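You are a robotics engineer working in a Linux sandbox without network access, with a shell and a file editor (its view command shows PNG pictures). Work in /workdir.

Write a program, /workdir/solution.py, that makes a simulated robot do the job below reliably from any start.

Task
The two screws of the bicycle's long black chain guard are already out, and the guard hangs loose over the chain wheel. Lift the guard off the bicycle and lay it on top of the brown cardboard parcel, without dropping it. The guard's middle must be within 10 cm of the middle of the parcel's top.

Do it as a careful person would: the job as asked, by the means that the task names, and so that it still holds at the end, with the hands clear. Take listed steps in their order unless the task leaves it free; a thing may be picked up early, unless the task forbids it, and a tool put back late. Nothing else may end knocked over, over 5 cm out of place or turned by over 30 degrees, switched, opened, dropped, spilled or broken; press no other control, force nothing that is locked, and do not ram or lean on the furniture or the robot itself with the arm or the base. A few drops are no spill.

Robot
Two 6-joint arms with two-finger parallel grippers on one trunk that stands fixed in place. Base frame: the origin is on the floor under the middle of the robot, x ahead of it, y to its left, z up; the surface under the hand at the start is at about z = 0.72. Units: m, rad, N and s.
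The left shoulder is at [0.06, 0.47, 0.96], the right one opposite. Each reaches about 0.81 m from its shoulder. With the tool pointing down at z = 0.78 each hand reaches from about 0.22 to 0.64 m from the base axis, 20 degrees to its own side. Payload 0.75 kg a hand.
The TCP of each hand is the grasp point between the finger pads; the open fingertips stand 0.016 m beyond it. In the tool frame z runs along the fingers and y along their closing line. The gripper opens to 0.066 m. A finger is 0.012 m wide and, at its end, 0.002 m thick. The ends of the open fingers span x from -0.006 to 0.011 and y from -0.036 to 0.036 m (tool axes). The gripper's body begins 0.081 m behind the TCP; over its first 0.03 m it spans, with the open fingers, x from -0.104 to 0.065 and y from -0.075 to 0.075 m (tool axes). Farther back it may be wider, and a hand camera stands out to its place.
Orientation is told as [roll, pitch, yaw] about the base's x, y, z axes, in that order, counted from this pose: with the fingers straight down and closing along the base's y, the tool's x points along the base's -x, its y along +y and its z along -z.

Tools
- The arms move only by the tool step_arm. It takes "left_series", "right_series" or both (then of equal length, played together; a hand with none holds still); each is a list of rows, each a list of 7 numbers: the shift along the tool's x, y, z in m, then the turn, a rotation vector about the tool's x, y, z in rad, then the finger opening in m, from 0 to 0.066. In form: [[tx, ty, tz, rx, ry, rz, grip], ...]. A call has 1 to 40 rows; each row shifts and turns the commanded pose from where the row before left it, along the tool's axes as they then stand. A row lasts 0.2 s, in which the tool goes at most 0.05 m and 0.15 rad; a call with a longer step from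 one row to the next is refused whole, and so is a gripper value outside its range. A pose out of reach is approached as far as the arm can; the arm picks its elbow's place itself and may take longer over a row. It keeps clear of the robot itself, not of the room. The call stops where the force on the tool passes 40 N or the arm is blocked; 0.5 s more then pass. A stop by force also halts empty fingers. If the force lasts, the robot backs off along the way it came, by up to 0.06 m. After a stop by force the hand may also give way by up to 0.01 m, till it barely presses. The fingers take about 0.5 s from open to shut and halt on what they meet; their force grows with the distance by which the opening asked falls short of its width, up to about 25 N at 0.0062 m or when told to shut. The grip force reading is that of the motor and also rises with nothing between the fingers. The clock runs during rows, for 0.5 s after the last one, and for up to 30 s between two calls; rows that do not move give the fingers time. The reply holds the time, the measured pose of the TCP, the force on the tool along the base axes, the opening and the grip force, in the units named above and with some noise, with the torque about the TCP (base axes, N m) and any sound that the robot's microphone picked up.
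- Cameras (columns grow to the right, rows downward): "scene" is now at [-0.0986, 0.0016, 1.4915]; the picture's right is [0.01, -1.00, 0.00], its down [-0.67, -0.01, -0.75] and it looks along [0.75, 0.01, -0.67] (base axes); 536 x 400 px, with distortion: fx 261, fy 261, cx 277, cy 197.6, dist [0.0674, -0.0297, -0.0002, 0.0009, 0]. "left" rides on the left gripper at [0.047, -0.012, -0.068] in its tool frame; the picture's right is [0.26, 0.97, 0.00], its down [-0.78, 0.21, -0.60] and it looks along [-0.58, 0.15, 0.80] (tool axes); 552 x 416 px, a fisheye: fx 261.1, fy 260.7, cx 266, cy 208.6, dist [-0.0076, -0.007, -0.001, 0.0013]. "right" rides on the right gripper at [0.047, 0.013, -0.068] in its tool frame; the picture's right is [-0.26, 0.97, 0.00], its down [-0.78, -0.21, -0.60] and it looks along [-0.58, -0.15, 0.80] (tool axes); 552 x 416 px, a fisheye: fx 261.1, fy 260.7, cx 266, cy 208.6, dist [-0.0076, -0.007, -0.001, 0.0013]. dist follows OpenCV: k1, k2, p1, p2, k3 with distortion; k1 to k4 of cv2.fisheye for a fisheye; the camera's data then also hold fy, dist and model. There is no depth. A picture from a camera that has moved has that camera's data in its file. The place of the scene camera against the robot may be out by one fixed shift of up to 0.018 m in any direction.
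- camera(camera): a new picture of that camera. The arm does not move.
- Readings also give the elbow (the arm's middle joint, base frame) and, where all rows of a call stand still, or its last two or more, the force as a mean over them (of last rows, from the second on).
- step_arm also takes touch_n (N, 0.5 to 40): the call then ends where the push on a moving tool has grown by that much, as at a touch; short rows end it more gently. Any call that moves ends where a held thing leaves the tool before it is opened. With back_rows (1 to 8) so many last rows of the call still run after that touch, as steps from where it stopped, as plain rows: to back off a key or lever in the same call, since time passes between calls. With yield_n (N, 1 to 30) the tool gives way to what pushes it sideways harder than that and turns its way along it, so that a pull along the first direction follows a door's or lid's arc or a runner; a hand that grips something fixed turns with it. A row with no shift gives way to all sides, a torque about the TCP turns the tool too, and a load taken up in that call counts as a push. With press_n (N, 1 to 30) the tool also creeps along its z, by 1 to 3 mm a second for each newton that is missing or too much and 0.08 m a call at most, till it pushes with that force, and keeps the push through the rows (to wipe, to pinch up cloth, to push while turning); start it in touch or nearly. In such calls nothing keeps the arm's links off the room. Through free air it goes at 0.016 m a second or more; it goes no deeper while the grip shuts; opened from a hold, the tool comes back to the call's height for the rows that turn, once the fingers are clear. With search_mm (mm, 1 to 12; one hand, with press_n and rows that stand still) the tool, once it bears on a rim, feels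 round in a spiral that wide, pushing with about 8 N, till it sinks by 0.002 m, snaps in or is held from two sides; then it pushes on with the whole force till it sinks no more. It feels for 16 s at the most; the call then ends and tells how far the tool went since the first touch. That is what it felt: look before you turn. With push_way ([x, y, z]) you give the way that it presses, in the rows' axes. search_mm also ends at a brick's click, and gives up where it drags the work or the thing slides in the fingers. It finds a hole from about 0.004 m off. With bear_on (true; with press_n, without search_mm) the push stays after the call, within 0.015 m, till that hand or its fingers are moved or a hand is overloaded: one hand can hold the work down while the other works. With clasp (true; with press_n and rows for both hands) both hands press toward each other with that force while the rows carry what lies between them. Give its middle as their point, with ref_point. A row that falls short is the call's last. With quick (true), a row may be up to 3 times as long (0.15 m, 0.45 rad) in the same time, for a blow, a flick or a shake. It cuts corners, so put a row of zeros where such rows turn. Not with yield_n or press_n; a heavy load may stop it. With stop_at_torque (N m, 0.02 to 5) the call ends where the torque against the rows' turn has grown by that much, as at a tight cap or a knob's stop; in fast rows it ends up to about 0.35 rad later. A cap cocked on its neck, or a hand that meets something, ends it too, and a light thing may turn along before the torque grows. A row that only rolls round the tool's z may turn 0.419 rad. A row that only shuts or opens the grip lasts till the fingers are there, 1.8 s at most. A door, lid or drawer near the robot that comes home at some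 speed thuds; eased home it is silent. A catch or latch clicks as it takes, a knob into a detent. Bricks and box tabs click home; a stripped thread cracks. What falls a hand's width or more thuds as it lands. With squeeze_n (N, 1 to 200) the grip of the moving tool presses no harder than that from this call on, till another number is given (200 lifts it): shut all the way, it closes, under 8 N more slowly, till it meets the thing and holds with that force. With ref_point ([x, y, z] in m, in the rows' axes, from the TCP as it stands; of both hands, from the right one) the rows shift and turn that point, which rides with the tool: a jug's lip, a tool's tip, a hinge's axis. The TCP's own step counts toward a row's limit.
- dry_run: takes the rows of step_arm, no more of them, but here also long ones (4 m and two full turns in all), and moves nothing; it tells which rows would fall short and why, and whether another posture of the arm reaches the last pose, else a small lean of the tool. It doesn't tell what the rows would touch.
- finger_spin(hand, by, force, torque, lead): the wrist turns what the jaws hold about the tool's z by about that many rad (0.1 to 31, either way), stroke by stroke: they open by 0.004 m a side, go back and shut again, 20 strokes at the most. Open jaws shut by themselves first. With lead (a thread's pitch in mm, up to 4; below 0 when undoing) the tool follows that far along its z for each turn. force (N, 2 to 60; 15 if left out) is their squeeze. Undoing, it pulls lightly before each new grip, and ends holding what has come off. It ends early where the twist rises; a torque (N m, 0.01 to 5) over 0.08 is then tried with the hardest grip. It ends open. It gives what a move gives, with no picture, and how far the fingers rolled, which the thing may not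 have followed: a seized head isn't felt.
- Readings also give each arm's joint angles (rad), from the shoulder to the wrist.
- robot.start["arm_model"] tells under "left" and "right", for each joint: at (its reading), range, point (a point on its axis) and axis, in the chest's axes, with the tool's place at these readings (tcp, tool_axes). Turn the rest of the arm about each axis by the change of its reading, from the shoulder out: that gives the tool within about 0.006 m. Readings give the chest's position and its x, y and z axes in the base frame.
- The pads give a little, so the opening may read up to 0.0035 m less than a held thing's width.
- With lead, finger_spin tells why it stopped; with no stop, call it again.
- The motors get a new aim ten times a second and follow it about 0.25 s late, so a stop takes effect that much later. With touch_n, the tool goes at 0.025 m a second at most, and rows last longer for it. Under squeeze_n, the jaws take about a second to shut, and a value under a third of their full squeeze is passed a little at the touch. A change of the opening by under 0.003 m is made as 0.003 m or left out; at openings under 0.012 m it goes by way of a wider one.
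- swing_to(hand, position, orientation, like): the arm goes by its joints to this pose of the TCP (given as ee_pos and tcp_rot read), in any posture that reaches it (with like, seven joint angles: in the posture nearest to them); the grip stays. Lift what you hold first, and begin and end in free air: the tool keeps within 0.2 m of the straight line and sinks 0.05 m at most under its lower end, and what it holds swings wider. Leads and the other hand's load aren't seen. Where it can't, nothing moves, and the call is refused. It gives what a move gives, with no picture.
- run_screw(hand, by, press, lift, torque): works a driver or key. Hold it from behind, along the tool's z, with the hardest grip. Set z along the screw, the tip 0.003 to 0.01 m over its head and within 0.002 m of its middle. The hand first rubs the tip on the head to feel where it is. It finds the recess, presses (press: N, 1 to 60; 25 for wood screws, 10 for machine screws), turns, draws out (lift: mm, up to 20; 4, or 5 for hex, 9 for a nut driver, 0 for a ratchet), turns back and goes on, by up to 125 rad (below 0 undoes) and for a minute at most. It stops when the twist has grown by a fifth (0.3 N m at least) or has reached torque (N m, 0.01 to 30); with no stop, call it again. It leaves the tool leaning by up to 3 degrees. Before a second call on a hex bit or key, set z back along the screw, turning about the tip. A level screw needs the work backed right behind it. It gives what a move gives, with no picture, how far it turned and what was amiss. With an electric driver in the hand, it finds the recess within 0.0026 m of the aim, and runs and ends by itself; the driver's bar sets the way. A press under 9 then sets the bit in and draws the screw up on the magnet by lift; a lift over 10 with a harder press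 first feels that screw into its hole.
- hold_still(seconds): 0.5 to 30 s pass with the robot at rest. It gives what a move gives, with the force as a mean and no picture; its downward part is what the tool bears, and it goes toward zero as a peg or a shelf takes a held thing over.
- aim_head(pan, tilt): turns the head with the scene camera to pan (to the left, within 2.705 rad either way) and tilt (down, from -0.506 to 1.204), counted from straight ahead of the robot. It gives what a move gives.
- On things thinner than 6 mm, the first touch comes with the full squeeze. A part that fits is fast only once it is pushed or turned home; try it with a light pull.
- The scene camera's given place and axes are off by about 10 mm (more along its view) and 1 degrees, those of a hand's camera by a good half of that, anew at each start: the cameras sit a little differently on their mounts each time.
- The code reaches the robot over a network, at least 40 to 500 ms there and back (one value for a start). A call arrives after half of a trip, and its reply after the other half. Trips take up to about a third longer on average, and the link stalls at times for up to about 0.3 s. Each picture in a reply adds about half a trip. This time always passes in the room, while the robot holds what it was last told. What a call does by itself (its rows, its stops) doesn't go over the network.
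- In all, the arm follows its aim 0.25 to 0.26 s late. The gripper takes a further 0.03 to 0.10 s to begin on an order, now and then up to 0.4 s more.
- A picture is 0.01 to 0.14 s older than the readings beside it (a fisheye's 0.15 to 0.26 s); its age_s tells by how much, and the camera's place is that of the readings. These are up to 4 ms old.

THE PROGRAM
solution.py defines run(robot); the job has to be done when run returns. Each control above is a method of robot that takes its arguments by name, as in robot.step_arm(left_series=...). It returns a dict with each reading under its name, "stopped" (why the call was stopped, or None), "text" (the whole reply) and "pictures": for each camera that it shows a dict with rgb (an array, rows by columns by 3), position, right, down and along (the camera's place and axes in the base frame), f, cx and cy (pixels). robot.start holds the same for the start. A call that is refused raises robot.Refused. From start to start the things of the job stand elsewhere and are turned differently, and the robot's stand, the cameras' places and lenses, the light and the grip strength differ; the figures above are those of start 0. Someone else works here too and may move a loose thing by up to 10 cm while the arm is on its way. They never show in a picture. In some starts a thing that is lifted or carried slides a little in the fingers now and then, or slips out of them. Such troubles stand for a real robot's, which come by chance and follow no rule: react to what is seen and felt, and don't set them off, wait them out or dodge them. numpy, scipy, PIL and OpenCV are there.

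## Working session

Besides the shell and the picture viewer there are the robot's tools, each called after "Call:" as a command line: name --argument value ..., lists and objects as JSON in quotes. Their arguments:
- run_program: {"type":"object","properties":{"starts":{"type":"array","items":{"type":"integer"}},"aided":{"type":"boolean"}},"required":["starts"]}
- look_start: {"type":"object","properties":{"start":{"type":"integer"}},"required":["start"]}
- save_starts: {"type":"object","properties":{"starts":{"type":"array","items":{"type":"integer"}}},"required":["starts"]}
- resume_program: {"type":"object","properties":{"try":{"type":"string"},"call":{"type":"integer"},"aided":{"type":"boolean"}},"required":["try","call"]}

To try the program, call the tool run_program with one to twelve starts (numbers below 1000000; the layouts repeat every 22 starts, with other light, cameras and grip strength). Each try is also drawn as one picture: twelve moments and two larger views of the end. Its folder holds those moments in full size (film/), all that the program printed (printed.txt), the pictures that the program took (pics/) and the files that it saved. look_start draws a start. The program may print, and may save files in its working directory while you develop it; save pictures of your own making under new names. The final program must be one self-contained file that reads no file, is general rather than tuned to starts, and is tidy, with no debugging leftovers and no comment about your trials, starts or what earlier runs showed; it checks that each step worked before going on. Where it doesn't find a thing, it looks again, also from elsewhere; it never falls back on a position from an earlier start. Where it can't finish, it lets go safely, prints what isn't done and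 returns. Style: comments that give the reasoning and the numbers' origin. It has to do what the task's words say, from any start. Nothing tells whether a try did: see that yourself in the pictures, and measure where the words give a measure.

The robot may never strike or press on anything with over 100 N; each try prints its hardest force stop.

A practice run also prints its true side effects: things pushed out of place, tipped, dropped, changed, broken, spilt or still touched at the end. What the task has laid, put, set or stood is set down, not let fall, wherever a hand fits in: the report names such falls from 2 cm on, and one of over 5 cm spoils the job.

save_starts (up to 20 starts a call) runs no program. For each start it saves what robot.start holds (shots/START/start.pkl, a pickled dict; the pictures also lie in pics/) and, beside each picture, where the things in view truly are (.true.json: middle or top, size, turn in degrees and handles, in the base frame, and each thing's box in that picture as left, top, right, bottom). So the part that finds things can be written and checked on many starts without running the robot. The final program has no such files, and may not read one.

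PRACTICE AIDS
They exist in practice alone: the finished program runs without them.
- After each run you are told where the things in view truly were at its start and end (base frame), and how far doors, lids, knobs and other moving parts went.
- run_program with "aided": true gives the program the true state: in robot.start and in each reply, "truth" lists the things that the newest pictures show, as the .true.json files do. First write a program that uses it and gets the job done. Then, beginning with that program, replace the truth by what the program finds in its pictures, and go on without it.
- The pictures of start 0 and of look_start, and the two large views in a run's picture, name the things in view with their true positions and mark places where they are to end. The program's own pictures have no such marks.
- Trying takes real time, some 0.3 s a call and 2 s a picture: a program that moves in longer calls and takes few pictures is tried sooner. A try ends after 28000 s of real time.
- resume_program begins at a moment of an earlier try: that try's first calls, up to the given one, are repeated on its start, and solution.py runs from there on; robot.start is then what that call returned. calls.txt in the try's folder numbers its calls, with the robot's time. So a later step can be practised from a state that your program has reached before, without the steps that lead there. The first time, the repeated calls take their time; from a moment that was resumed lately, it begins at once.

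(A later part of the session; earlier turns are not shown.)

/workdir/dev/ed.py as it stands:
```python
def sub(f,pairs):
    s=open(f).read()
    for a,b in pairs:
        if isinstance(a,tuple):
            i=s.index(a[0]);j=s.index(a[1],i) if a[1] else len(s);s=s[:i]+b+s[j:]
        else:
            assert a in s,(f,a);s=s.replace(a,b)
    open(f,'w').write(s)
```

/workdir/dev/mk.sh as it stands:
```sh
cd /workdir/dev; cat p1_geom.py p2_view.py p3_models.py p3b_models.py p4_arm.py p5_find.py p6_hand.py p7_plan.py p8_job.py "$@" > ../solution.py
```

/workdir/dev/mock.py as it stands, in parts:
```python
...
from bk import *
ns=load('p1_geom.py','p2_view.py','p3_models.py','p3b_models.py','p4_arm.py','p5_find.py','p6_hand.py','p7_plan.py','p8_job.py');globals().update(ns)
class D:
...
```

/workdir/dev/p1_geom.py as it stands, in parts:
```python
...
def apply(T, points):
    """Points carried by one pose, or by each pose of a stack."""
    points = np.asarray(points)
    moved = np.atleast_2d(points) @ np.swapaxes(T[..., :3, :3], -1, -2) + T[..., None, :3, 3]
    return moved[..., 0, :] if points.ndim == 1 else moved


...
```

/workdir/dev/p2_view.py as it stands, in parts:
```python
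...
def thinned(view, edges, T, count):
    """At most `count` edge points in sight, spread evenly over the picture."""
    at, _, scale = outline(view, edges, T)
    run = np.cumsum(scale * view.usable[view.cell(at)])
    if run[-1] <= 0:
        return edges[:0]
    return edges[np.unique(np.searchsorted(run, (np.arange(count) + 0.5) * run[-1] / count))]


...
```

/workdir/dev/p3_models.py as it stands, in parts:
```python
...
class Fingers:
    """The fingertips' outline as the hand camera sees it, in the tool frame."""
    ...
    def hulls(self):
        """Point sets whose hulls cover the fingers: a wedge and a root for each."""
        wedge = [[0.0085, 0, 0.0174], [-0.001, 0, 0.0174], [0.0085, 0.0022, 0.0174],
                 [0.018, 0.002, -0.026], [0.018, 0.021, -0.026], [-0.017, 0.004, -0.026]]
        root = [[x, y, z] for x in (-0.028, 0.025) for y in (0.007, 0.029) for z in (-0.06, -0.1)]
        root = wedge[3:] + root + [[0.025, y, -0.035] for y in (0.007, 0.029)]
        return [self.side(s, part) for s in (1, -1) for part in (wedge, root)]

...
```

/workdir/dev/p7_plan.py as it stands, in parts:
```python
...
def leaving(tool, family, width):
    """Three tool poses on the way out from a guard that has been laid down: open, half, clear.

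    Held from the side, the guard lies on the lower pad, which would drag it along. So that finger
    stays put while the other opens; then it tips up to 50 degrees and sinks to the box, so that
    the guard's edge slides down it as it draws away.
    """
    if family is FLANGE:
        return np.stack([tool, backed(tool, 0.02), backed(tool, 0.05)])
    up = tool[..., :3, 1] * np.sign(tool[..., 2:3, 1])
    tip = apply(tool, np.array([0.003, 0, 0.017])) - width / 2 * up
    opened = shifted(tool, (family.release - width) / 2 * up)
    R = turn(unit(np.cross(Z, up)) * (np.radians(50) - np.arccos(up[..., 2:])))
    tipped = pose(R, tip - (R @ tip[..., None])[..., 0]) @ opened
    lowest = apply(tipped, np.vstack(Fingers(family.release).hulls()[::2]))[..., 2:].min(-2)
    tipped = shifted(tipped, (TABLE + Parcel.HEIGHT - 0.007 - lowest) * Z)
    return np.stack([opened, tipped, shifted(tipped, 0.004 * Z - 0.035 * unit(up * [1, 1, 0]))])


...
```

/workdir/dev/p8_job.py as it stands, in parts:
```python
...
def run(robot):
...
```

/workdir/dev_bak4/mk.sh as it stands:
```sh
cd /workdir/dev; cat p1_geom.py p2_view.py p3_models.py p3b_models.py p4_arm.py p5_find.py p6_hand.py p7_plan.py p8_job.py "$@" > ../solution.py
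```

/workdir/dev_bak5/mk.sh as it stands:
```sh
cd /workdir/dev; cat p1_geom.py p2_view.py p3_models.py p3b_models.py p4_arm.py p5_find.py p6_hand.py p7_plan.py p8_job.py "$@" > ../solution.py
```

```bash
cd /workdir/dev; cat > /tmp/e.py <<'EOF'
from ed import sub
sub('p7_plan.py',[('    lowest = apply(tipped, np.vstack(Fingers(family.release).hulls()[::2]))[..., 2:].min(-2)\n','''    fingers = np.vstack(Fingers(family.release).hulls())
    lowest = apply(tipped, fingers[fingers[:, 2] > -0.05])[..., 2:].min(-2)    # their roots overhang
''')])
sub('p2_view.py',[('    if run[-1] <= 0:\n','    if not run.any():\n')])
EOF
OMP_NUM_THREADS=1 PYTHONPATH=. python3 /tmp/e.py; sed -n 95,207p p4_arm.py; cat p5_find.py
```

```text
    def gap(self, points):
        far, index = self.tree.query(points, distance_upper_bound=0.17)
        gap = np.minimum(far - np.append(self.radii, 0)[index], points[..., 2] - TABLE)
        return np.minimum.reduce([gap] + [box_gap(points, *box) for box in self.boxes])

    def gaps(self, arm, q, load):
        """The gaps of all the balls of the arm and its load, for a stack of joint angles."""
        centres, radii = arm.balls(q, load)
        # Its own body is placed exactly, so that needs a third of the margin of what a camera placed.
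        shoulder = np.linalg.norm(centres - arm.shoulder + 0.03 * Z, axis=-1) - 0.1
        shoulder[..., -12:] = np.inf
        trunk = np.minimum.reduce([shoulder] + [box_gap(centres, *box) for box in self.TRUNK])
        gaps = np.minimum(self.gap(centres) - radii, 3 * (trunk - radii))
        # What the hand holds must also keep off the arm's own links.
        own = np.min([np.linalg.norm(centres[..., :-12, :] - centres[..., [i], :], axis=-1) for i in range(-10, 0)], 0)
        gaps[..., :-12] = np.minimum(gaps[..., :-12], own - radii[:-12] - 0.02)
        # And with the wrist over the shoulder the first joint would have to spin to follow the tool.
        wrist = np.linalg.norm((centres[..., -12, :] - arm.shoulder)[..., :2], axis=-1)
        gaps[..., -12] = np.minimum(gaps[..., -12], wrist - 0.06)
        return gaps

    def clearance(self, arm, q, load):
        """The least of those gaps; minus infinity for a pose that is out of reach."""
        gap, reached = np.full(q.shape[:-1], -np.inf), ~np.isnan(q[..., 0])
        if reached.any():
            gap[reached] = self.gaps(arm, q[reached], load).min(-1)
        return gap


def between(a, b, step=0.03):
    """Joint angles from a to b, both included, at most `step` rad apart."""
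    return np.linspace(a, b, int(np.abs(b - a).max() / step) + 2)


def through(corners):
    """Closely spaced joint angles along a path that is given by its corners."""
    return np.vstack([corners[0]] + [between(a, b)[1:] for a, b in zip(corners, corners[1:])])


def eased(arm, room, load, path, count=40):
    """The path pulled taut like a rubber band that everything near it pushes away."""
    run = np.r_[0, np.cumsum(np.linalg.norm(np.diff(path, axis=0) * Arm.LEVERS, axis=1) + 1e-9)]
    band = np.column_stack([np.interp(np.linspace(0, run[-1], count), run, joint) for joint in path.T])

    def energy(inner):
        band[1:-1] = inner.reshape(-1, 6) / Arm.LEVERS
        gaps = room.gaps(arm, band[1:-1, None] + 0.002 * np.eye(7, 6, -1), load)
        crowd = (np.maximum(1 - gaps / 0.06, 0) ** 6).sum(-1) ** 0.5    # mainly the nearest ball's
        legs = np.diff(band, axis=0) * Arm.LEVERS
        slope = (crowd[:, 1:] - crowd[:, :1]) / 0.002 / Arm.LEVERS - 2 * np.diff(legs, axis=0)
        return crowd[:, 0].sum() + (legs ** 2).sum(), slope.ravel()

    limits = np.column_stack([np.minimum(arm.LOW, path.min(0)), np.maximum(arm.HIGH, path.max(0))])
    best = minimize(energy, (band[1:-1] * Arm.LEVERS).ravel(), jac=True, method="L-BFGS-B",
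                    bounds=np.tile(limits * Arm.LEVERS[:, None], (count - 2, 1)), options={"maxfun": 50})
    band[1:-1] = best.x.reshape(-1, 6) / Arm.LEVERS
    return through(band)


def find_way(arm, room, load, start, goal, margin):
    """A joint path that keeps `margin` from the room, or None (RRT-connect).

    A ball that is closer than that at an end only has to draw away as the path leaves the end.
    """
    ends, chance = np.array([start, goal]), np.random.default_rng(0)
    low, high = np.minimum(arm.LOW, ends.min(0)), np.maximum(arm.HIGH, ends.max(0))
    balls, tight = arm.balls(ends, load)[0], room.gaps(arm, ends, load)

    def spare(q):
        away = np.linalg.norm(arm.balls(q, load)[0][:, None] - balls, axis=-1)
        needed = np.minimum(tight, np.maximum(tight.min(1, keepdims=True), 0.005)) - 0.003 + 0.2 * away
        return (room.gaps(arm, q, load) - np.minimum(margin, needed.min(1))).min(-1)

    def grow(tree, aim):
        """Adds a branch towards the aim; a tree is a list of paths from its root."""
        near = min(tree, key=lambda path: np.abs(path[-1] - aim) @ Arm.LEVERS)
        line = between(near[-1], aim)
        reached = np.append(spare(line) >= 0, False).argmin()
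        if reached < 2:
            return None
        tree.append(near + [line[reached - 1 if reached == len(line) else reached // 2]])
        return tree[-1]

    def straightened(path):
        """The path pulled straight, a stretch and a few joints at a time."""
        for _ in range(100):
            i, j = np.sort(np.clip(chance.integers(-10, len(path) + 10, 2), 0, len(path) - 1))
            stretch = np.where(chance.random(6) < 0.5, np.linspace(path[i], path[j], j - i + 1), path[i:j + 1])
            if spare(stretch[::2]).min() >= 0:
                path[i:j + 1] = stretch
        return path

    trees, found = ([[start]], [[goal]]), [ends] if spare(through(ends)).min() >= 0 else []
    for attempt in range(0 if found else 800):
        side = attempt % 2
        # Aims lie between the ends, or round an outlying twig: that gets out of narrow places.
        twigs = np.array([path[-1] for path in trees[side]])
        outlying = twigs[(np.abs(twigs - twigs.mean(0)).sum(1) * chance.random(len(twigs))).argmax()]
        middle = outlying if attempt % 6 < 4 else start + chance.random() * (goal - start)
        aims = np.clip(middle + chance.normal(size=(12, 6)) * chance.uniform(0.2, 2) / Arm.LEVERS, low, high)
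        one = grow(trees[side], aims[spare(aims).argmax()])
        other = one and grow(trees[1 - side], one[-1])
        if other and np.allclose(one[-1], other[-1]):
            found.append((one + other[-2::-1])[::1 - 2 * side])
            if len(found) == 5:
                break
    if not found:
        return None
    path = through(min(found, key=lambda way: np.abs(np.diff(way, axis=0)).sum()))
    path = path if found[0] is ends else straightened(path)
    band = eased(arm, room, load, path)
    DBG.way(arm, room, load, path, band, spare(band).min(), margin)
    return band if spare(band).min() > -0.005 else path     # a band can jump over something thin


# ---------------------------------------------------------------- finding things

def standing(xs, ys, yaws, T=np.eye(4)):
    """All poses that T takes when it is turned about the vertical and shifted over a grid."""
    x, y, yaw = (grid.ravel() for grid in np.meshgrid(xs, ys, yaws))
    return pose(about(Z, yaw), np.column_stack([x, y, 0 * x])) @ T


def upright(T, height):
    """T set level at this height."""
    return pose(turn(np.arctan2(T[1, 0], T[0, 0]) * Z), [*T[:2, 3], height])


def leaders(poses, merits, count, apart):
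    """The best poses, leaving out those within `apart` (m) of a better one."""
    marks, merits, best = apply(poses, np.array([[-0.2, 0, 0], [0.2, 0, 0]])), merits.copy(), []
    for _ in range(count):
        i = merits.argmax()
        best.append(poses[i])
        merits[np.linalg.norm(marks - marks[i], axis=-1).max(1) < apart] = -np.inf
    return best


def sampled(view, chart, poses, points):
    """Mean of a chart over a model's points, for each of many poses."""
    return np.concatenate([chart[view.cell(view.project(apply(part, points)))].mean(1)
                           for part in np.array_split(poses, len(poses) // 4000 + 1)])


def dark_streaks(view, width):
    """1 where the picture is much darker than its surroundings within `width` px."""
    disc = cv2.getStructuringElement(cv2.MORPH_ELLIPSE, (width, width))
    around = cv2.morphologyEx(view.grey, cv2.MORPH_CLOSE, disc)
    return np.clip(3 * (1 - view.grey / (around + 0.05)) - 0.9, 0, 1) * (view.grey < 0.45)


def find_bicycle(view, last=None):
    """The bicycle's pose, from its dark tubes and tyres; `last` unless another fits far better."""
    still = 0 if last is None else align(view, BICYCLE, last, [0.005] * 3 + [0.01] * 3, Bicycle.CRANK, (3, 2), 400)[1]
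    if still > 0.55:
        return last
    streaks = dark_streaks(view, 27)
    chart = np.where(view.usable, cv2.GaussianBlur(streaks, (0, 0), 5), 0.15)
    poses = standing(np.arange(0.3, 1.1, 0.04), np.arange(-0.9, 0.9, 0.03), np.radians(np.arange(-170, -9, 4)))
    # The guard's side has to face the robot; seen end on, the bicycle would fit any one streak.
    poses = poses[(unit(poses[:, :2, 3] - view.eye[:2]) * poses[:, :2, 1]).sum(1) > 0.3]
    fits = [align(view, BICYCLE, T, [0.03, 0.03, 0.012, 0.015, 0.015, 0.05], Bicycle.CRANK, swarm=1200)
            for T in leaders(poses, sampled(view, chart, poses, BICYCLE.spine), 4, 0.08)]
    T, support = max(fits, key=lambda fit: fit[1])
    if support < max(0.42, 1.4 * still):
        return last
    # It stands level; a tilt in the fit is the camera's, so only the crank's place is kept.
    return upright(pose(T[:3, :3], apply(T, Bicycle.CRANK)), 0)


def find_parcel(view):
    """The pose of the parcel's top: the box that covers most cardboard and least counter."""
    count, _, boxes, middles = cv2.connectedComponentsWithStats((view.cardboard > 0.5).astype(np.uint8))
    worth = (view.cardboard - (1 - view.cardboard) * np.clip((view.grey - 0.4) * 5, 0, 1)) * view.usable
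    worth = np.ascontiguousarray(worth[::2, ::2], np.float32)

    def cover(corners):
        mask = np.zeros(worth.shape, np.uint8)
        cv2.fillConvexPoly(mask, cv2.convexHull(np.int32(np.clip(corners, -999, 999) * 4)), 1, shift=3)
        return cv2.mean(worth, mask)[0] * cv2.countNonZero(mask)

    best, most = None, 0
    for blob in 1 + np.argsort(-boxes[1:, 4])[:2]:
        ray = view.rays(middles[blob])[0]
        if ray[2] > -0.2:
            continue
        x, y, _ = view.eye + ray * (TABLE + 0.7 * Parcel.HEIGHT - view.eye[2]) / ray[2]
        near = np.arange(-0.1, 0.101, 0.02)
        poses = standing(x + near, y + near, np.radians(np.arange(0, 180, 12)),
                         pose(position=(TABLE + Parcel.HEIGHT) * Z))
        merits = [cover(corners) for corners in view.project(apply(poses, PARCEL.corners))]
        if max(merits) > most:
            best, most = poses[np.argmax(merits)], max(merits)
    if best is None:
        return None
    T, support = align(view, PARCEL, best, [0.015, 0.015, 0.005, 0.015, 0.015, 0.1], swarm=1000)
    return upright(T, TABLE + Parcel.HEIGHT) if support > 0.45 else None


def known_dark(view, bicycle, before=None):
    """1 where the bicycle is, or where an earlier picture already showed something dark."""
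    known = np.zeros(view.grey.shape, np.uint8)
    for u, v in view.project(BICYCLE.balls(bicycle)[:, :3]):
        cv2.circle(known, (int(u), int(v)), 5, 1, -1)
    if before is None:
        return known
    # The head only turns between pictures, so any likely distance maps one onto the other.
    rays = view.rays(np.indices(known.shape)[::-1].reshape(2, -1).T)
    cells = before.cell(before.project(view.eye + 0.85 * rays))
    dark = cv2.dilate(dark_streaks(before, 45) * (1 - before.cardboard), np.ones((5, 5))) > 0.3
    return np.where(before.usable[cells], dark[cells], known.ravel()).reshape(known.shape)


def find_crank(view, bicycle, last):
    """The crank's angle: where a dark arm and pedal show that the frame does not account for."""
    chart = cv2.GaussianBlur(dark_streaks(view, 27), (0, 0), 2)
    chart[(known_dark(view, bicycle) > 0) | (view.usable == 0)] = 0.3
    turns = np.radians(np.arange(-90, 91, 3))
    merits = [sum(sampled(view, chart, bicycle[None], along(corners, 0.01)[0][-10:])[0]
                  for corners, _ in BICYCLE.crank(last + by)) for by in turns]
    return last + turns[np.argmax(merits - 0.15 * np.abs(turns))]


def find_guard(view, bicycle, parcel, last, before):
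    """The guard on the bicycle, about where it last was, or lying anywhere: (score, pose).

    The score adds darkness and edges, up to 1 each; other things get some 1.2 at best.
    """
    T, support = align(view, LIT_GUARD, bicycle @ Bicycle.HANGING, [0.012] * 3 + [0.04, 0.03, 0.03], swarm=1200)
    if support > 0.62:
        return 2, T
    # Its glossy hollow side looks grey, so off the cardboard a little darkness is enough.
    dark = cv2.GaussianBlur(np.minimum(dark_streaks(view, 45) * (3 - 2 * view.cardboard), 1), (0, 0), 1.5)
    known = known_dark(view, bicycle, before)
    inside = np.where(view.usable, np.where(known, 0.4 * dark, dark), 0.3)
    outside = dark * view.usable * (1 - known)
    fringe = np.vstack([GUARD.sheet[::12, 0] + 0.02 * GUARD.sheet[::12, 2] * [1, 1, 0],
                        GUARD.bend[::12, 0] + 0.025 * GUARD.bend[::12, 2]])
    fringe = fringe[[cv2.pointPolygonTest(GUARD.plate, tuple(p[:2]), True) < -0.01 for p in fringe]]

    def merit(poses):
        """Dark within the outline and none just outside it; and not in or behind the parcel."""
        sight = apply(poses, GUARD.inside[::8])[:, :, None]
        sight = sight + np.arange(0, 0.3, 0.05)[:, None] * unit(view.eye - sight)
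        hidden = (box_gap(sight, *PARCEL.box(parcel)) < -0.025).any(2).mean(1)
        return sampled(view, inside, poses, GUARD.inside[::2]) - 0.7 * sampled(view, outside, poses, fringe) - hidden

    # Height, and (roll, pitch): face up, face down or on its flange on the counter; leaning on
    # something; or on the parcel, where face up it rests like a roof.
    rests = ((0.02, [(0, 0), (180, 0), (-90, 0)]), (0.09, product((0, 180), (-25, 0, 25))),
             (Parcel.HEIGHT + 0.012, [(20, 0), (180, 0)]))
    spots, starts = standing(np.arange(0.16, 1, 0.015), np.arange(-0.9, 0.9, 0.015), [0]), []
    for height, attitudes in rests:
        places = shifted(spots, (TABLE + height) * Z)
        places = places[np.argsort(-sampled(view, inside, places, 0.01 * np.eye(3)))[:300]]
        for attitude in attitudes:
            tilted = pose(Rotation.from_euler("xy", attitude, degrees=True).as_matrix()) @ pose(position=-Guard.WEIGHT)
            poses = (places[:, None] @ standing([0], [0], np.radians(np.arange(0, 360, 5)), tilted)).reshape(-1, 4, 4)
            poses = poses[np.argsort(-sampled(view, inside, poses, GUARD.inside[::4]))[:2000]]
            starts += leaders(poses, merit(poses), 2, 0.1)
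    starts = np.array(starts)
    starts = list(starts[np.argsort(-merit(starts))[:12]]) + ([] if last is None else [last])
    fits = [align(view, GUARD, T, [0.012] * 3 + [0.2, 0.1, 0.06], swarm=1000) for T in starts]
    scores = merit(np.array([T for T, _ in fits])) + [support for _, support in fits]
    return scores.max(), fits[scores.argmax()][0]
```

```bash
cd /workdir/dev; sh mk.sh dbgrun.py; cp -r /workdir/dev /workdir/dev_bak6
```

```text
(no output)
```

Call:
run_program --starts '[49,600,603,604,605,606,607,608]'

```text
start 49: the program ran to its end; ended at 110 s after 56 calls; force stops 2, the hardest at 40 N; side effects: none; picture: runs/096_start49/film.png
truly, at the start (base frame, m): chain guard middle [0.657, -0.129, 1.022], turned -137.0 degrees; parcel middle [0.402, -0.173, 0.795], turned -128.0 degrees; long brake rod middle [0.462, -0.371, 1.269], slid to -0.0 (shut -0.001, open 0.005); front brake stirrup middle [0.276, -0.556, 1.407], slid to -0.0 (shut 0.0, open 0.004); front wheel middle [0.142, -0.667, 1.063], turned to -0.6 degrees (shut 0.0, open 360.0); left pedal middle [0.618, -0.459, 1.174], turned to 0.0 degrees (shut 0.0, open 360.0); pedal crank middle [0.598, -0.249, 1.058], turned to -1.0 degrees (shut 0.0, open 360.0); handlebar middle [0.37, -0.516, 1.536], turned to -41.6 degrees (shut -62.0, open 62.0)
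truly, at the end (base frame, m): chain guard middle [0.449, -0.174, 0.885], turned -109.0 degrees; parcel middle [0.403, -0.172, 0.795], turned -129.0 degrees; long brake rod middle [0.462, -0.37, 1.269], slid to -0.0 (shut -0.001, open 0.005); front guard bracket middle [0.5, -0.288, 1.087], turned to 0.0 degrees (shut 0.0, open 0.0); lower bell crank middle [0.545, -0.285, 1.101], turned to -0.0 degrees (shut -1.0, open 5.0); front brake stirrup middle [0.276, -0.556, 1.406], slid to -0.0 (shut 0.0, open 0.004); front wheel middle [0.142, -0.666, 1.062], turned to -0.6 degrees (shut 0.0, open 360.0); pedal crank middle [0.598, -0.249, 1.058], turned to -23.1 degrees (shut 0.0, open 360.0); left pedal middle [0.655, -0.421, 1.216], turned to 0.0 degrees (shut 0.0, open 360.0); handlebar middle [0.369, -0.516, 1.536], turned to -41.8 degrees (shut -62.0, open 62.0)
truly, parts that move: long brake rod slides from -1 (shut) to 5 (open) mm: -0 at the start, -0 to -0 on the way, -0 at the end; front brake stirrup slides from 0 (shut) to 4 (open) mm: -0 at the start, -0 to -0 on the way, -0 at the end; front wheel turns from 0 (shut) to 360 (open) degrees: -0.6 at the start, -0.6 to -0.6 on the way, -0.6 at the end; left pedal turns from 0 (shut) to 360 (open) degrees: 0 at the start, 0 to 0 on the way, 0 at the end; pedal crank turns from 0 (shut) to 360 (open) degrees: -1 at the start, -23.1 to -1 on the way, -23.1 at the end; handlebar turns from -62 (shut) to 62 (open) degrees: -41.6 at the start, -41.8 to -41.6 on the way, -41.8 at the end; right pedal turns from 0 (shut) to 360 (open) degrees: 0 at the start, 0 to 0 on the way, 0 at the end; rear brake stirrup slides from 0 (shut) to 4 (open) mm: -0 at the start, -0 to -0 on the way, -0 at the end
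The guard lies on the parcel.

start 600: the program ran to its end; ended at 118 s after 51 calls; force stops 1, the hardest at 40 N; side effects: none; picture: runs/096_start600/film.png
truly, at the start (base frame, m): chain guard middle [0.655, 0.273, 1.022], turned -92.0 degrees; parcel middle [0.466, -0.122, 0.795], turned -155.0 degrees; rear guard bracket middle [0.649, 0.387, 1.11], turned to 0.0 degrees (shut 0.0, open 0.0); front wheel middle [0.672, -0.471, 1.063], turned to -0.6 degrees (shut 0.0, open 360.0); right pedal middle [0.562, 0.282, 0.942], turned to 0.0 degrees (shut 0.0, open 360.0); stand catch middle [0.63, 0.681, 1.092], turned to -0.0 degrees (shut 0.0, open 90.0); rear sprocket middle [0.665, 0.647, 1.112], turned to -2.3 degrees (shut 0.0, open 360.0); flat screwdriver middle [0.456, -0.524, 0.731], turned -30.0 degrees; rear wheel middle [0.712, 0.647, 1.112], turned to 0.0 degrees (shut 0.0, open 360.0)
truly, at the end (base frame, m): chain guard middle [0.459, -0.115, 0.885], turned -136.0 degrees; parcel middle [0.466, -0.122, 0.795], turned -155.0 degrees; rear guard bracket middle [0.65, 0.387, 1.11], turned to -0.0 degrees (shut 0.0, open 0.0); front wheel middle [0.672, -0.471, 1.062], turned to -0.6 degrees (shut 0.0, open 360.0); right pedal middle [0.562, 0.258, 0.919], turned to 0.0 degrees (shut 0.0, open 360.0); flat screwdriver middle [0.456, -0.524, 0.731], turned -30.0 degrees
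truly, parts that move: rear guard bracket turns from 0 (shut) to 0 (open) degrees: 0 at the start, 0 to 0 on the way, -0 at the end; front wheel turns from 0 (shut) to 360 (open) degrees: -0.6 at the start, -0.6 to -0.6 on the way, -0.6 at the end; right pedal turns from 0 (shut) to 360 (open) degrees: 0 at the start, 0 to 0 on the way, 0 at the end; stand catch turns from 0 (shut) to 90 (open) degrees: -0 at the start, -0 to -0 on the way, -0 at the end; rear sprocket turns from 0 (shut) to 360 (open) degrees: -2.3 at the start, -27.9 to -2.3 on the way, -27.9 at the end; rear wheel turns from 0 (shut) to 360 (open) degrees: 0 at the start, 0 to 0 on the way, 0 at the end; rear brake stirrup slides from 0 (shut) to 4 (open) mm: -0 at the start, -0 to -0 on the way, -0 at the end; pedal crank turns from 0 (shut) to 360 (open) degrees: -1 at the start, -11.6 to -1 on the way, -11.6 at the end
The guard lies on the parcel.

start 603: the program ran to its end; ended at 158 s after 73 calls; force stops 1, the hardest at 40 N; side effects: none; picture: runs/096_start603/film.png
truly, at the start (base frame, m): chain guard middle [0.705, 0.223, 1.022], turned -92.0 degrees; parcel middle [0.556, -0.077, 0.795], turned -148.0 degrees; stand catch middle [0.68, 0.631, 1.092], turned to -0.0 degrees (shut 0.0, open 90.0); rear guard bracket middle [0.699, 0.337, 1.11], turned to 0.0 degrees (shut 0.0, open 0.0); front wheel middle [0.722, -0.521, 1.063], turned to -0.6 degrees (shut 0.0, open 360.0); rear sprocket middle [0.715, 0.597, 1.112], turned to -2.3 degrees (shut 0.0, open 360.0); right pedal middle [0.612, 0.232, 0.942], turned to 0.0 degrees (shut 0.0, open 360.0)
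truly, at the end (base frame, m): chain guard middle [0.569, -0.066, 0.885], turned 162.0 degrees; parcel middle [0.556, -0.077, 0.795], turned -148.0 degrees; stand catch middle [0.68, 0.631, 1.092], turned to -0.0 degrees (shut 0.0, open 90.0); rear guard bracket middle [0.699, 0.337, 1.11], turned to -0.0 degrees (shut 0.0, open 0.0); front wheel middle [0.721, -0.521, 1.062], turned to -0.6 degrees (shut 0.0, open 360.0); rear sprocket middle [0.714, 0.597, 1.112], turned to -4.2 degrees (shut 0.0, open 360.0)
truly, parts that move: stand catch turns from 0 (shut) to 90 (open) degrees: -0 at the start, -0 to -0 on the way, -0 at the end; rear guard bracket turns from 0 (shut) to 0 (open) degrees: 0 at the start, 0 to 0 on the way, -0 at the end; front wheel turns from 0 (shut) to 360 (open) degrees: -0.6 at the start, -0.6 to -0.6 on the way, -0.6 at the end; rear sprocket turns from 0 (shut) to 360 (open) degrees: -2.3 at the start, -4.2 to -2.3 on the way, -4.2 at the end; right pedal turns from 0 (shut) to 360 (open) degrees: 0 at the start, 0 to 0 on the way, 0 at the end; rear brake stirrup slides from 0 (shut) to 4 (open) mm: -0 at the start, -0 to -0 on the way, -0 at the end; rear wheel turns from 0 (shut) to 360 (open) degrees: 0 at the start, 0 to 0 on the way, 0 at the end; pedal crank turns from 0 (shut) to 360 (open) degrees: -1 at the start, -1.8 to -1 on the way, -1.8 at the end
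The guard lies on the parcel.

start 604: the program ran to its end; ended at 103 s after 52 calls; force stops 0; side effects: none; picture: runs/096_start604/film.png
truly, at the start (base frame, m): chain guard middle [0.605, 0.323, 1.022], turned -92.0 degrees; parcel middle [0.463, -0.063, 0.795], turned -39.0 degrees; rear guard bracket middle [0.599, 0.437, 1.11], turned to 0.0 degrees (shut 0.0, open 0.0); right pedal middle [0.512, 0.332, 0.942], turned to 0.0 degrees (shut 0.0, open 360.0); front wheel middle [0.622, -0.421, 1.063], turned to -0.6 degrees (shut 0.0, open 360.0); rear sprocket middle [0.615, 0.697, 1.112], turned to -2.3 degrees (shut 0.0, open 360.0); rear brake stirrup middle [0.659, 0.342, 1.053], slid to -0.0 (shut 0.0, open 0.004); rear wheel middle [0.662, 0.697, 1.112], turned to 0.0 degrees (shut 0.0, open 360.0); flat screwdriver middle [0.406, -0.474, 0.731], turned -30.0 degrees
truly, at the end (base frame, m): chain guard middle [0.461, -0.071, 0.885], turned -101.0 degrees; parcel middle [0.463, -0.063, 0.795], turned -39.0 degrees; rear guard bracket middle [0.599, 0.437, 1.11], turned to -0.0 degrees (shut 0.0, open 0.0); front wheel middle [0.622, -0.421, 1.062], turned to -0.6 degrees (shut 0.0, open 360.0); right pedal middle [0.512, 0.33, 0.941], turned to 0.0 degrees (shut 0.0, open 360.0); rear brake stirrup middle [0.659, 0.342, 1.053], slid to -0.0 (shut 0.0, open 0.004); flat screwdriver middle [0.406, -0.474, 0.731], turned -30.0 degrees; rear wheel middle [0.662, 0.697, 1.112], turned to 0.0 degrees (shut 0.0, open 360.0)
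truly, parts that move: rear guard bracket turns from 0 (shut) to 0 (open) degrees: 0 at the start, 0 to 0 on the way, -0 at the end; right pedal turns from 0 (shut) to 360 (open) degrees: 0 at the start, 0 to 0 on the way, 0 at the end; front wheel turns from 0 (shut) to 360 (open) degrees: -0.6 at the start, -0.6 to -0.6 on the way, -0.6 at the end; rear sprocket turns from 0 (shut) to 360 (open) degrees: -2.3 at the start, -3.9 to -2.3 on the way, -3.9 at the end; rear brake stirrup slides from 0 (shut) to 4 (open) mm: -0 at the start, -0 to -0 on the way, -0 at the end; rear wheel turns from 0 (shut) to 360 (open) degrees: 0 at the start, 0 to 0 on the way, 0 at the end; pedal crank turns from 0 (shut) to 360 (open) degrees: -1 at the start, -1.6 to -1 on the way, -1.6 at the end; stand catch turns from 0 (shut) to 90 (open) degrees: -0 at the start, -0 to -0 on the way, -0 at the end
The guard lies on the parcel.

start 605: the program ran to its end; ended at 146 s after 78 calls; force stops 0; side effects: none; picture: runs/096_start605/film.png
truly, at the start (base frame, m): chain guard middle [0.555, 0.173, 1.022], turned -92.0 degrees; parcel middle [0.457, -0.117, 0.795], turned 155.0 degrees; stand catch middle [0.53, 0.581, 1.092], turned to -0.0 degrees (shut 0.0, open 90.0); rear sprocket middle [0.565, 0.547, 1.112], turned to -2.3 degrees (shut 0.0, open 360.0); front wheel middle [0.572, -0.571, 1.063], turned to -0.6 degrees (shut 0.0, open 360.0); rear guard bracket middle [0.549, 0.287, 1.11], turned to 0.0 degrees (shut 0.0, open 0.0); rear wheel middle [0.612, 0.547, 1.112], turned to 0.0 degrees (shut 0.0, open 360.0); right pedal middle [0.462, 0.182, 0.942], turned to 0.0 degrees (shut 0.0, open 360.0); bicycle stand middle [0.611, 0.53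, 0.887], turned to -0.0 degrees (shut 0.0, open 72.0); rear brake stirrup middle [0.609, 0.192, 1.053], slid to -0.0 (shut 0.0, open 0.004); flat screwdriver middle [0.356, -0.624, 0.731], turned -30.0 degrees
truly, at the end (base frame, m): chain guard middle [0.484, -0.118, 0.885], turned 135.0 degrees; parcel middle [0.457, -0.117, 0.795], turned 155.0 degrees; rear sprocket middle [0.565, 0.547, 1.112], turned to -4.1 degrees (shut 0.0, open 360.0); front wheel middle [0.572, -0.571, 1.062], turned to -0.6 degrees (shut 0.0, open 360.0); rear guard bracket middle [0.549, 0.287, 1.11], turned to -0.0 degrees (shut 0.0, open 0.0); rear wheel middle [0.612, 0.547, 1.112], turned to 0.0 degrees (shut 0.0, open 360.0); front brake stirrup middle [0.588, -0.398, 1.406], slid to -0.0 (shut 0.0, open 0.004); right pedal middle [0.462, 0.18, 0.94], turned to 0.0 degrees (shut 0.0, open 360.0); bicycle stand middle [0.611, 0.53, 0.887], turned to -0.0 degrees (shut 0.0, open 72.0); rear brake stirrup middle [0.609, 0.192, 1.053], slid to -0.0 (shut 0.0, open 0.004); rear guard screw middle [0.35, -0.45, 0.727], turned -90.0 degrees; front guard screw middle [0.35, -0.5, 0.727], turned -90.0 degrees
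truly, parts that move: stand catch turns from 0 (shut) to 90 (open) degrees: -0 at the start, -0 to -0 on the way, -0 at the end; rear sprocket turns from 0 (shut) to 360 (open) degrees: -2.3 at the start, -4.2 to -2.3 on the way, -4.1 at the end; front wheel turns from 0 (shut) to 360 (open) degrees: -0.6 at the start, -0.6 to -0.6 on the way, -0.6 at the end; rear guard bracket turns from 0 (shut) to 0 (open) degrees: 0 at the start, 0 to 0 on the way, -0 at the end; rear wheel turns from 0 (shut) to 360 (open) degrees: 0 at the start, 0 to 0 on the way, 0 at the end; right pedal turns from 0 (shut) to 360 (open) degrees: 0 at the start, 0 to 0 on the way, 0 at the end; bicycle stand turns from 0 (shut) to 72 (open) degrees: -0 at the start, -0 to -0 on the way, -0 at the end; rear brake stirrup slides from 0 (shut) to 4 (open) mm: -0 at the start, -0 to -0 on the way, -0 at the end
The guard lies on the parcel.

start 606: the program ran to its end; ended at 158 s after 79 calls; force stops 0; side effects: none; picture: runs/096_start606/film.png
truly, at the start (base frame, m): chain guard middle [0.555, 0.073, 1.022], turned -92.0 degrees; parcel middle [0.434, -0.14, 0.795], turned 61.0 degrees; stand catch middle [0.53, 0.481, 1.092], turned to -0.0 degrees (shut 0.0, open 90.0); rear sprocket middle [0.565, 0.447, 1.112], turned to -2.3 degrees (shut 0.0, open 360.0); rear wheel middle [0.612, 0.447, 1.112], turned to 0.0 degrees (shut 0.0, open 360.0); front wheel middle [0.572, -0.671, 1.063], turned to -0.6 degrees (shut 0.0, open 360.0); rear guard bracket middle [0.549, 0.187, 1.11], turned to 0.0 degrees (shut 0.0, open 0.0); front brake stirrup middle [0.589, -0.498, 1.407], slid to -0.0 (shut 0.0, open 0.004); long brake rod middle [0.589, -0.235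, 1.269], slid to -0.0 (shut -0.001, open 0.005); upper bell crank middle [0.59, -0.375, 1.423], turned to -0.0 degrees (shut -3.0, open 15.0); bicycle stand middle [0.611, 0.43, 0.887], turned to -0.0 degrees (shut 0.0, open 72.0)
truly, at the end (base frame, m): chain guard middle [0.432, -0.142, 0.885], turned 124.0 degrees; parcel middle [0.434, -0.14, 0.795], turned 61.0 degrees; stand catch middle [0.53, 0.481, 1.092], turned to -0.0 degrees (shut 0.0, open 90.0); rear sprocket middle [0.565, 0.447, 1.112], turned to -3.5 degrees (shut 0.0, open 360.0); rear wheel middle [0.612, 0.447, 1.112], turned to 0.0 degrees (shut 0.0, open 360.0); front wheel middle [0.572, -0.671, 1.062], turned to -0.6 degrees (shut 0.0, open 360.0); front brake stirrup middle [0.588, -0.498, 1.406], slid to -0.0 (shut 0.0, open 0.004); rear guard bracket middle [0.549, 0.187, 1.11], turned to -0.0 degrees (shut 0.0, open 0.0); long brake rod middle [0.589, -0.235, 1.269], slid to -0.0 (shut -0.001, open 0.005); upper bell crank middle [0.59, -0.375, 1.423], turned to -0.0 degrees (shut -3.0, open 15.0); front guard bracket middle [0.558, -0.15, 1.087], turned to 0.0 degrees (shut 0.0, open 0.0); bicycle stand middle [0.611, 0.43, 0.887], turned to -0.0 degrees (shut 0.0, open 72.0)
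truly, parts that move: stand catch turns from 0 (shut) to 90 (open) degrees: -0 at the start, -0 to -0 on the way, -0 at the end; rear sprocket turns from 0 (shut) to 360 (open) degrees: -2.3 at the start, -3.5 to -2.3 on the way, -3.5 at the end; rear wheel turns from 0 (shut) to 360 (open) degrees: 0 at the start, 0 to 0 on the way, 0 at the end; front wheel turns from 0 (shut) to 360 (open) degrees: -0.6 at the start, -0.6 to -0.6 on the way, -0.6 at the end; rear guard bracket turns from 0 (shut) to 0 (open) degrees: 0 at the start, 0 to 0 on the way, -0 at the end; front brake stirrup slides from 0 (shut) to 4 (open) mm: -0 at the start, -0 to -0 on the way, -0 at the end; long brake rod slides from -1 (shut) to 5 (open) mm: -0 at the start, -0 to -0 on the way, -0 at the end; upper bell crank turns from -3 (shut) to 15 (open) degrees: -0 at the start, -0 to -0 on the way, -0 at the end
The guard lies on the parcel.

start 607: the program ran to its end; ended at 111 s after 55 calls; force stops 1, the hardest at 40 N; side effects: none; picture: runs/096_start607/film.png
truly, at the start (base frame, m): chain guard middle [0.705, 0.223, 1.022], turned -92.0 degrees; parcel middle [0.526, -0.08, 0.795], turned -2.0 degrees; stand catch middle [0.68, 0.631, 1.092], turned to -0.0 degrees (shut 0.0, open 90.0); rear guard bracket middle [0.699, 0.337, 1.11], turned to 0.0 degrees (shut 0.0, open 0.0); front wheel middle [0.722, -0.521, 1.063], turned to -0.6 degrees (shut 0.0, open 360.0); rear sprocket middle [0.715, 0.597, 1.112], turned to -2.3 degrees (shut 0.0, open 360.0); right pedal middle [0.612, 0.232, 0.942], turned to 0.0 degrees (shut 0.0, open 360.0)
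truly, at the end (base frame, m): chain guard middle [0.532, -0.068, 0.885], turned -119.0 degrees; parcel middle [0.526, -0.08, 0.795], turned -2.0 degrees; stand catch middle [0.68, 0.631, 1.092], turned to -0.0 degrees (shut 0.0, open 90.0); rear guard bracket middle [0.7, 0.337, 1.11], turned to -0.0 degrees (shut 0.0, open 0.0); front wheel middle [0.722, -0.521, 1.062], turned to -0.6 degrees (shut 0.0, open 360.0); rear sprocket middle [0.715, 0.597, 1.112], turned to -3.3 degrees (shut 0.0, open 360.0)
truly, parts that move: stand catch turns from 0 (shut) to 90 (open) degrees: -0 at the start, -0 to -0 on the way, -0 at the end; rear guard bracket turns from 0 (shut) to 0 (open) degrees: 0 at the start, 0 to 0 on the way, -0 at the end; front wheel turns from 0 (shut) to 360 (open) degrees: -0.6 at the start, -0.6 to -0.6 on the way, -0.6 at the end; rear sprocket turns from 0 (shut) to 360 (open) degrees: -2.3 at the start, -3.3 to -2.3 on the way, -3.3 at the end; right pedal turns from 0 (shut) to 360 (open) degrees: 0 at the start, 0 to 0 on the way, 0 at the end; rear brake stirrup slides from 0 (shut) to 4 (open) mm: -0 at the start, -0 to -0 on the way, -0 at the end; rear wheel turns from 0 (shut) to 360 (open) degrees: 0 at the start, 0 to 0 on the way, 0 at the end; pedal crank turns from 0 (shut) to 360 (open) degrees: -1 at the start, -1.4 to -1 on the way, -1.4 at the end
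The guard lies on the parcel.

start 608: the program ran to its end; ended at 153 s after 70 calls; force stops 0; side effects: none; picture: runs/096_start608/film.png
truly, at the start (base frame, m): chain guard middle [0.555, 0.073, 1.022], turned -92.0 degrees; parcel middle [0.414, -0.124, 0.795], turned 162.0 degrees; stand catch middle [0.53, 0.481, 1.092], turned to -0.0 degrees (shut 0.0, open 90.0); rear sprocket middle [0.565, 0.447, 1.112], turned to -2.3 degrees (shut 0.0, open 360.0); rear wheel middle [0.612, 0.447, 1.112], turned to 0.0 degrees (shut 0.0, open 360.0); front wheel middle [0.572, -0.671, 1.063], turned to -0.6 degrees (shut 0.0, open 360.0); rear guard bracket middle [0.549, 0.187, 1.11], turned to 0.0 degrees (shut 0.0, open 0.0); front brake stirrup middle [0.589, -0.498, 1.407], slid to -0.0 (shut 0.0, open 0.004); long brake rod middle [0.589, -0.235, 1.269], slid to -0.0 (shut -0.001, open 0.005); bicycle stand middle [0.611, 0.43, 0.887], turned to -0.0 degrees (shut 0.0, open 72.0)
truly, at the end (base frame, m): chain guard middle [0.426, -0.115, 0.885], turned 136.0 degrees; parcel middle [0.414, -0.124, 0.795], turned 162.0 degrees; stand catch middle [0.53, 0.481, 1.092], turned to -0.0 degrees (shut 0.0, open 90.0); rear sprocket middle [0.565, 0.447, 1.113], turned to -3.4 degrees (shut 0.0, open 360.0); rear wheel middle [0.612, 0.447, 1.112], turned to 0.0 degrees (shut 0.0, open 360.0); front wheel middle [0.572, -0.671, 1.063], turned to -0.6 degrees (shut 0.0, open 360.0); front brake stirrup middle [0.589, -0.498, 1.407], slid to -0.0 (shut 0.0, open 0.004); rear guard bracket middle [0.55, 0.187, 1.11], turned to -0.0 degrees (shut 0.0, open 0.0); long brake rod middle [0.589, -0.235, 1.269], slid to -0.0 (shut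 -0.001, open 0.005); upper bell crank middle [0.59, -0.375, 1.423], turned to -0.0 degrees (shut -3.0, open 15.0); front guard bracket middle [0.558, -0.15, 1.087], turned to 0.0 degrees (shut 0.0, open 0.0); bicycle stand middle [0.611, 0.43, 0.887], turned to -0.0 degrees (shut 0.0, open 72.0); rear guard screw middle [0.35, -0.55, 0.727], turned -90.0 degrees
truly, parts that move: stand catch turns from 0 (shut) to 90 (open) degrees: -0 at the start, -0 to -0 on the way, -0 at the end; rear sprocket turns from 0 (shut) to 360 (open) degrees: -2.3 at the start, -3.5 to -2.3 on the way, -3.4 at the end; rear wheel turns from 0 (shut) to 360 (open) degrees: 0 at the start, 0 to 0 on the way, 0 at the end; front wheel turns from 0 (shut) to 360 (open) degrees: -0.6 at the start, -0.6 to -0.6 on the way, -0.6 at the end; rear guard bracket turns from 0 (shut) to 0 (open) degrees: 0 at the start, 0 to 0 on the way, -0 at the end; front brake stirrup slides from 0 (shut) to 4 (open) mm: -0 at the start, -0 to -0 on the way, -0 at the end; long brake rod slides from -1 (shut) to 5 (open) mm: -0 at the start, -0 to -0 on the way, -0 at the end; bicycle stand turns from 0 (shut) to 72 (open) degrees: -0 at the start, -0 to -0 on the way, -0 at the end
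The guard lies on the parcel.
```

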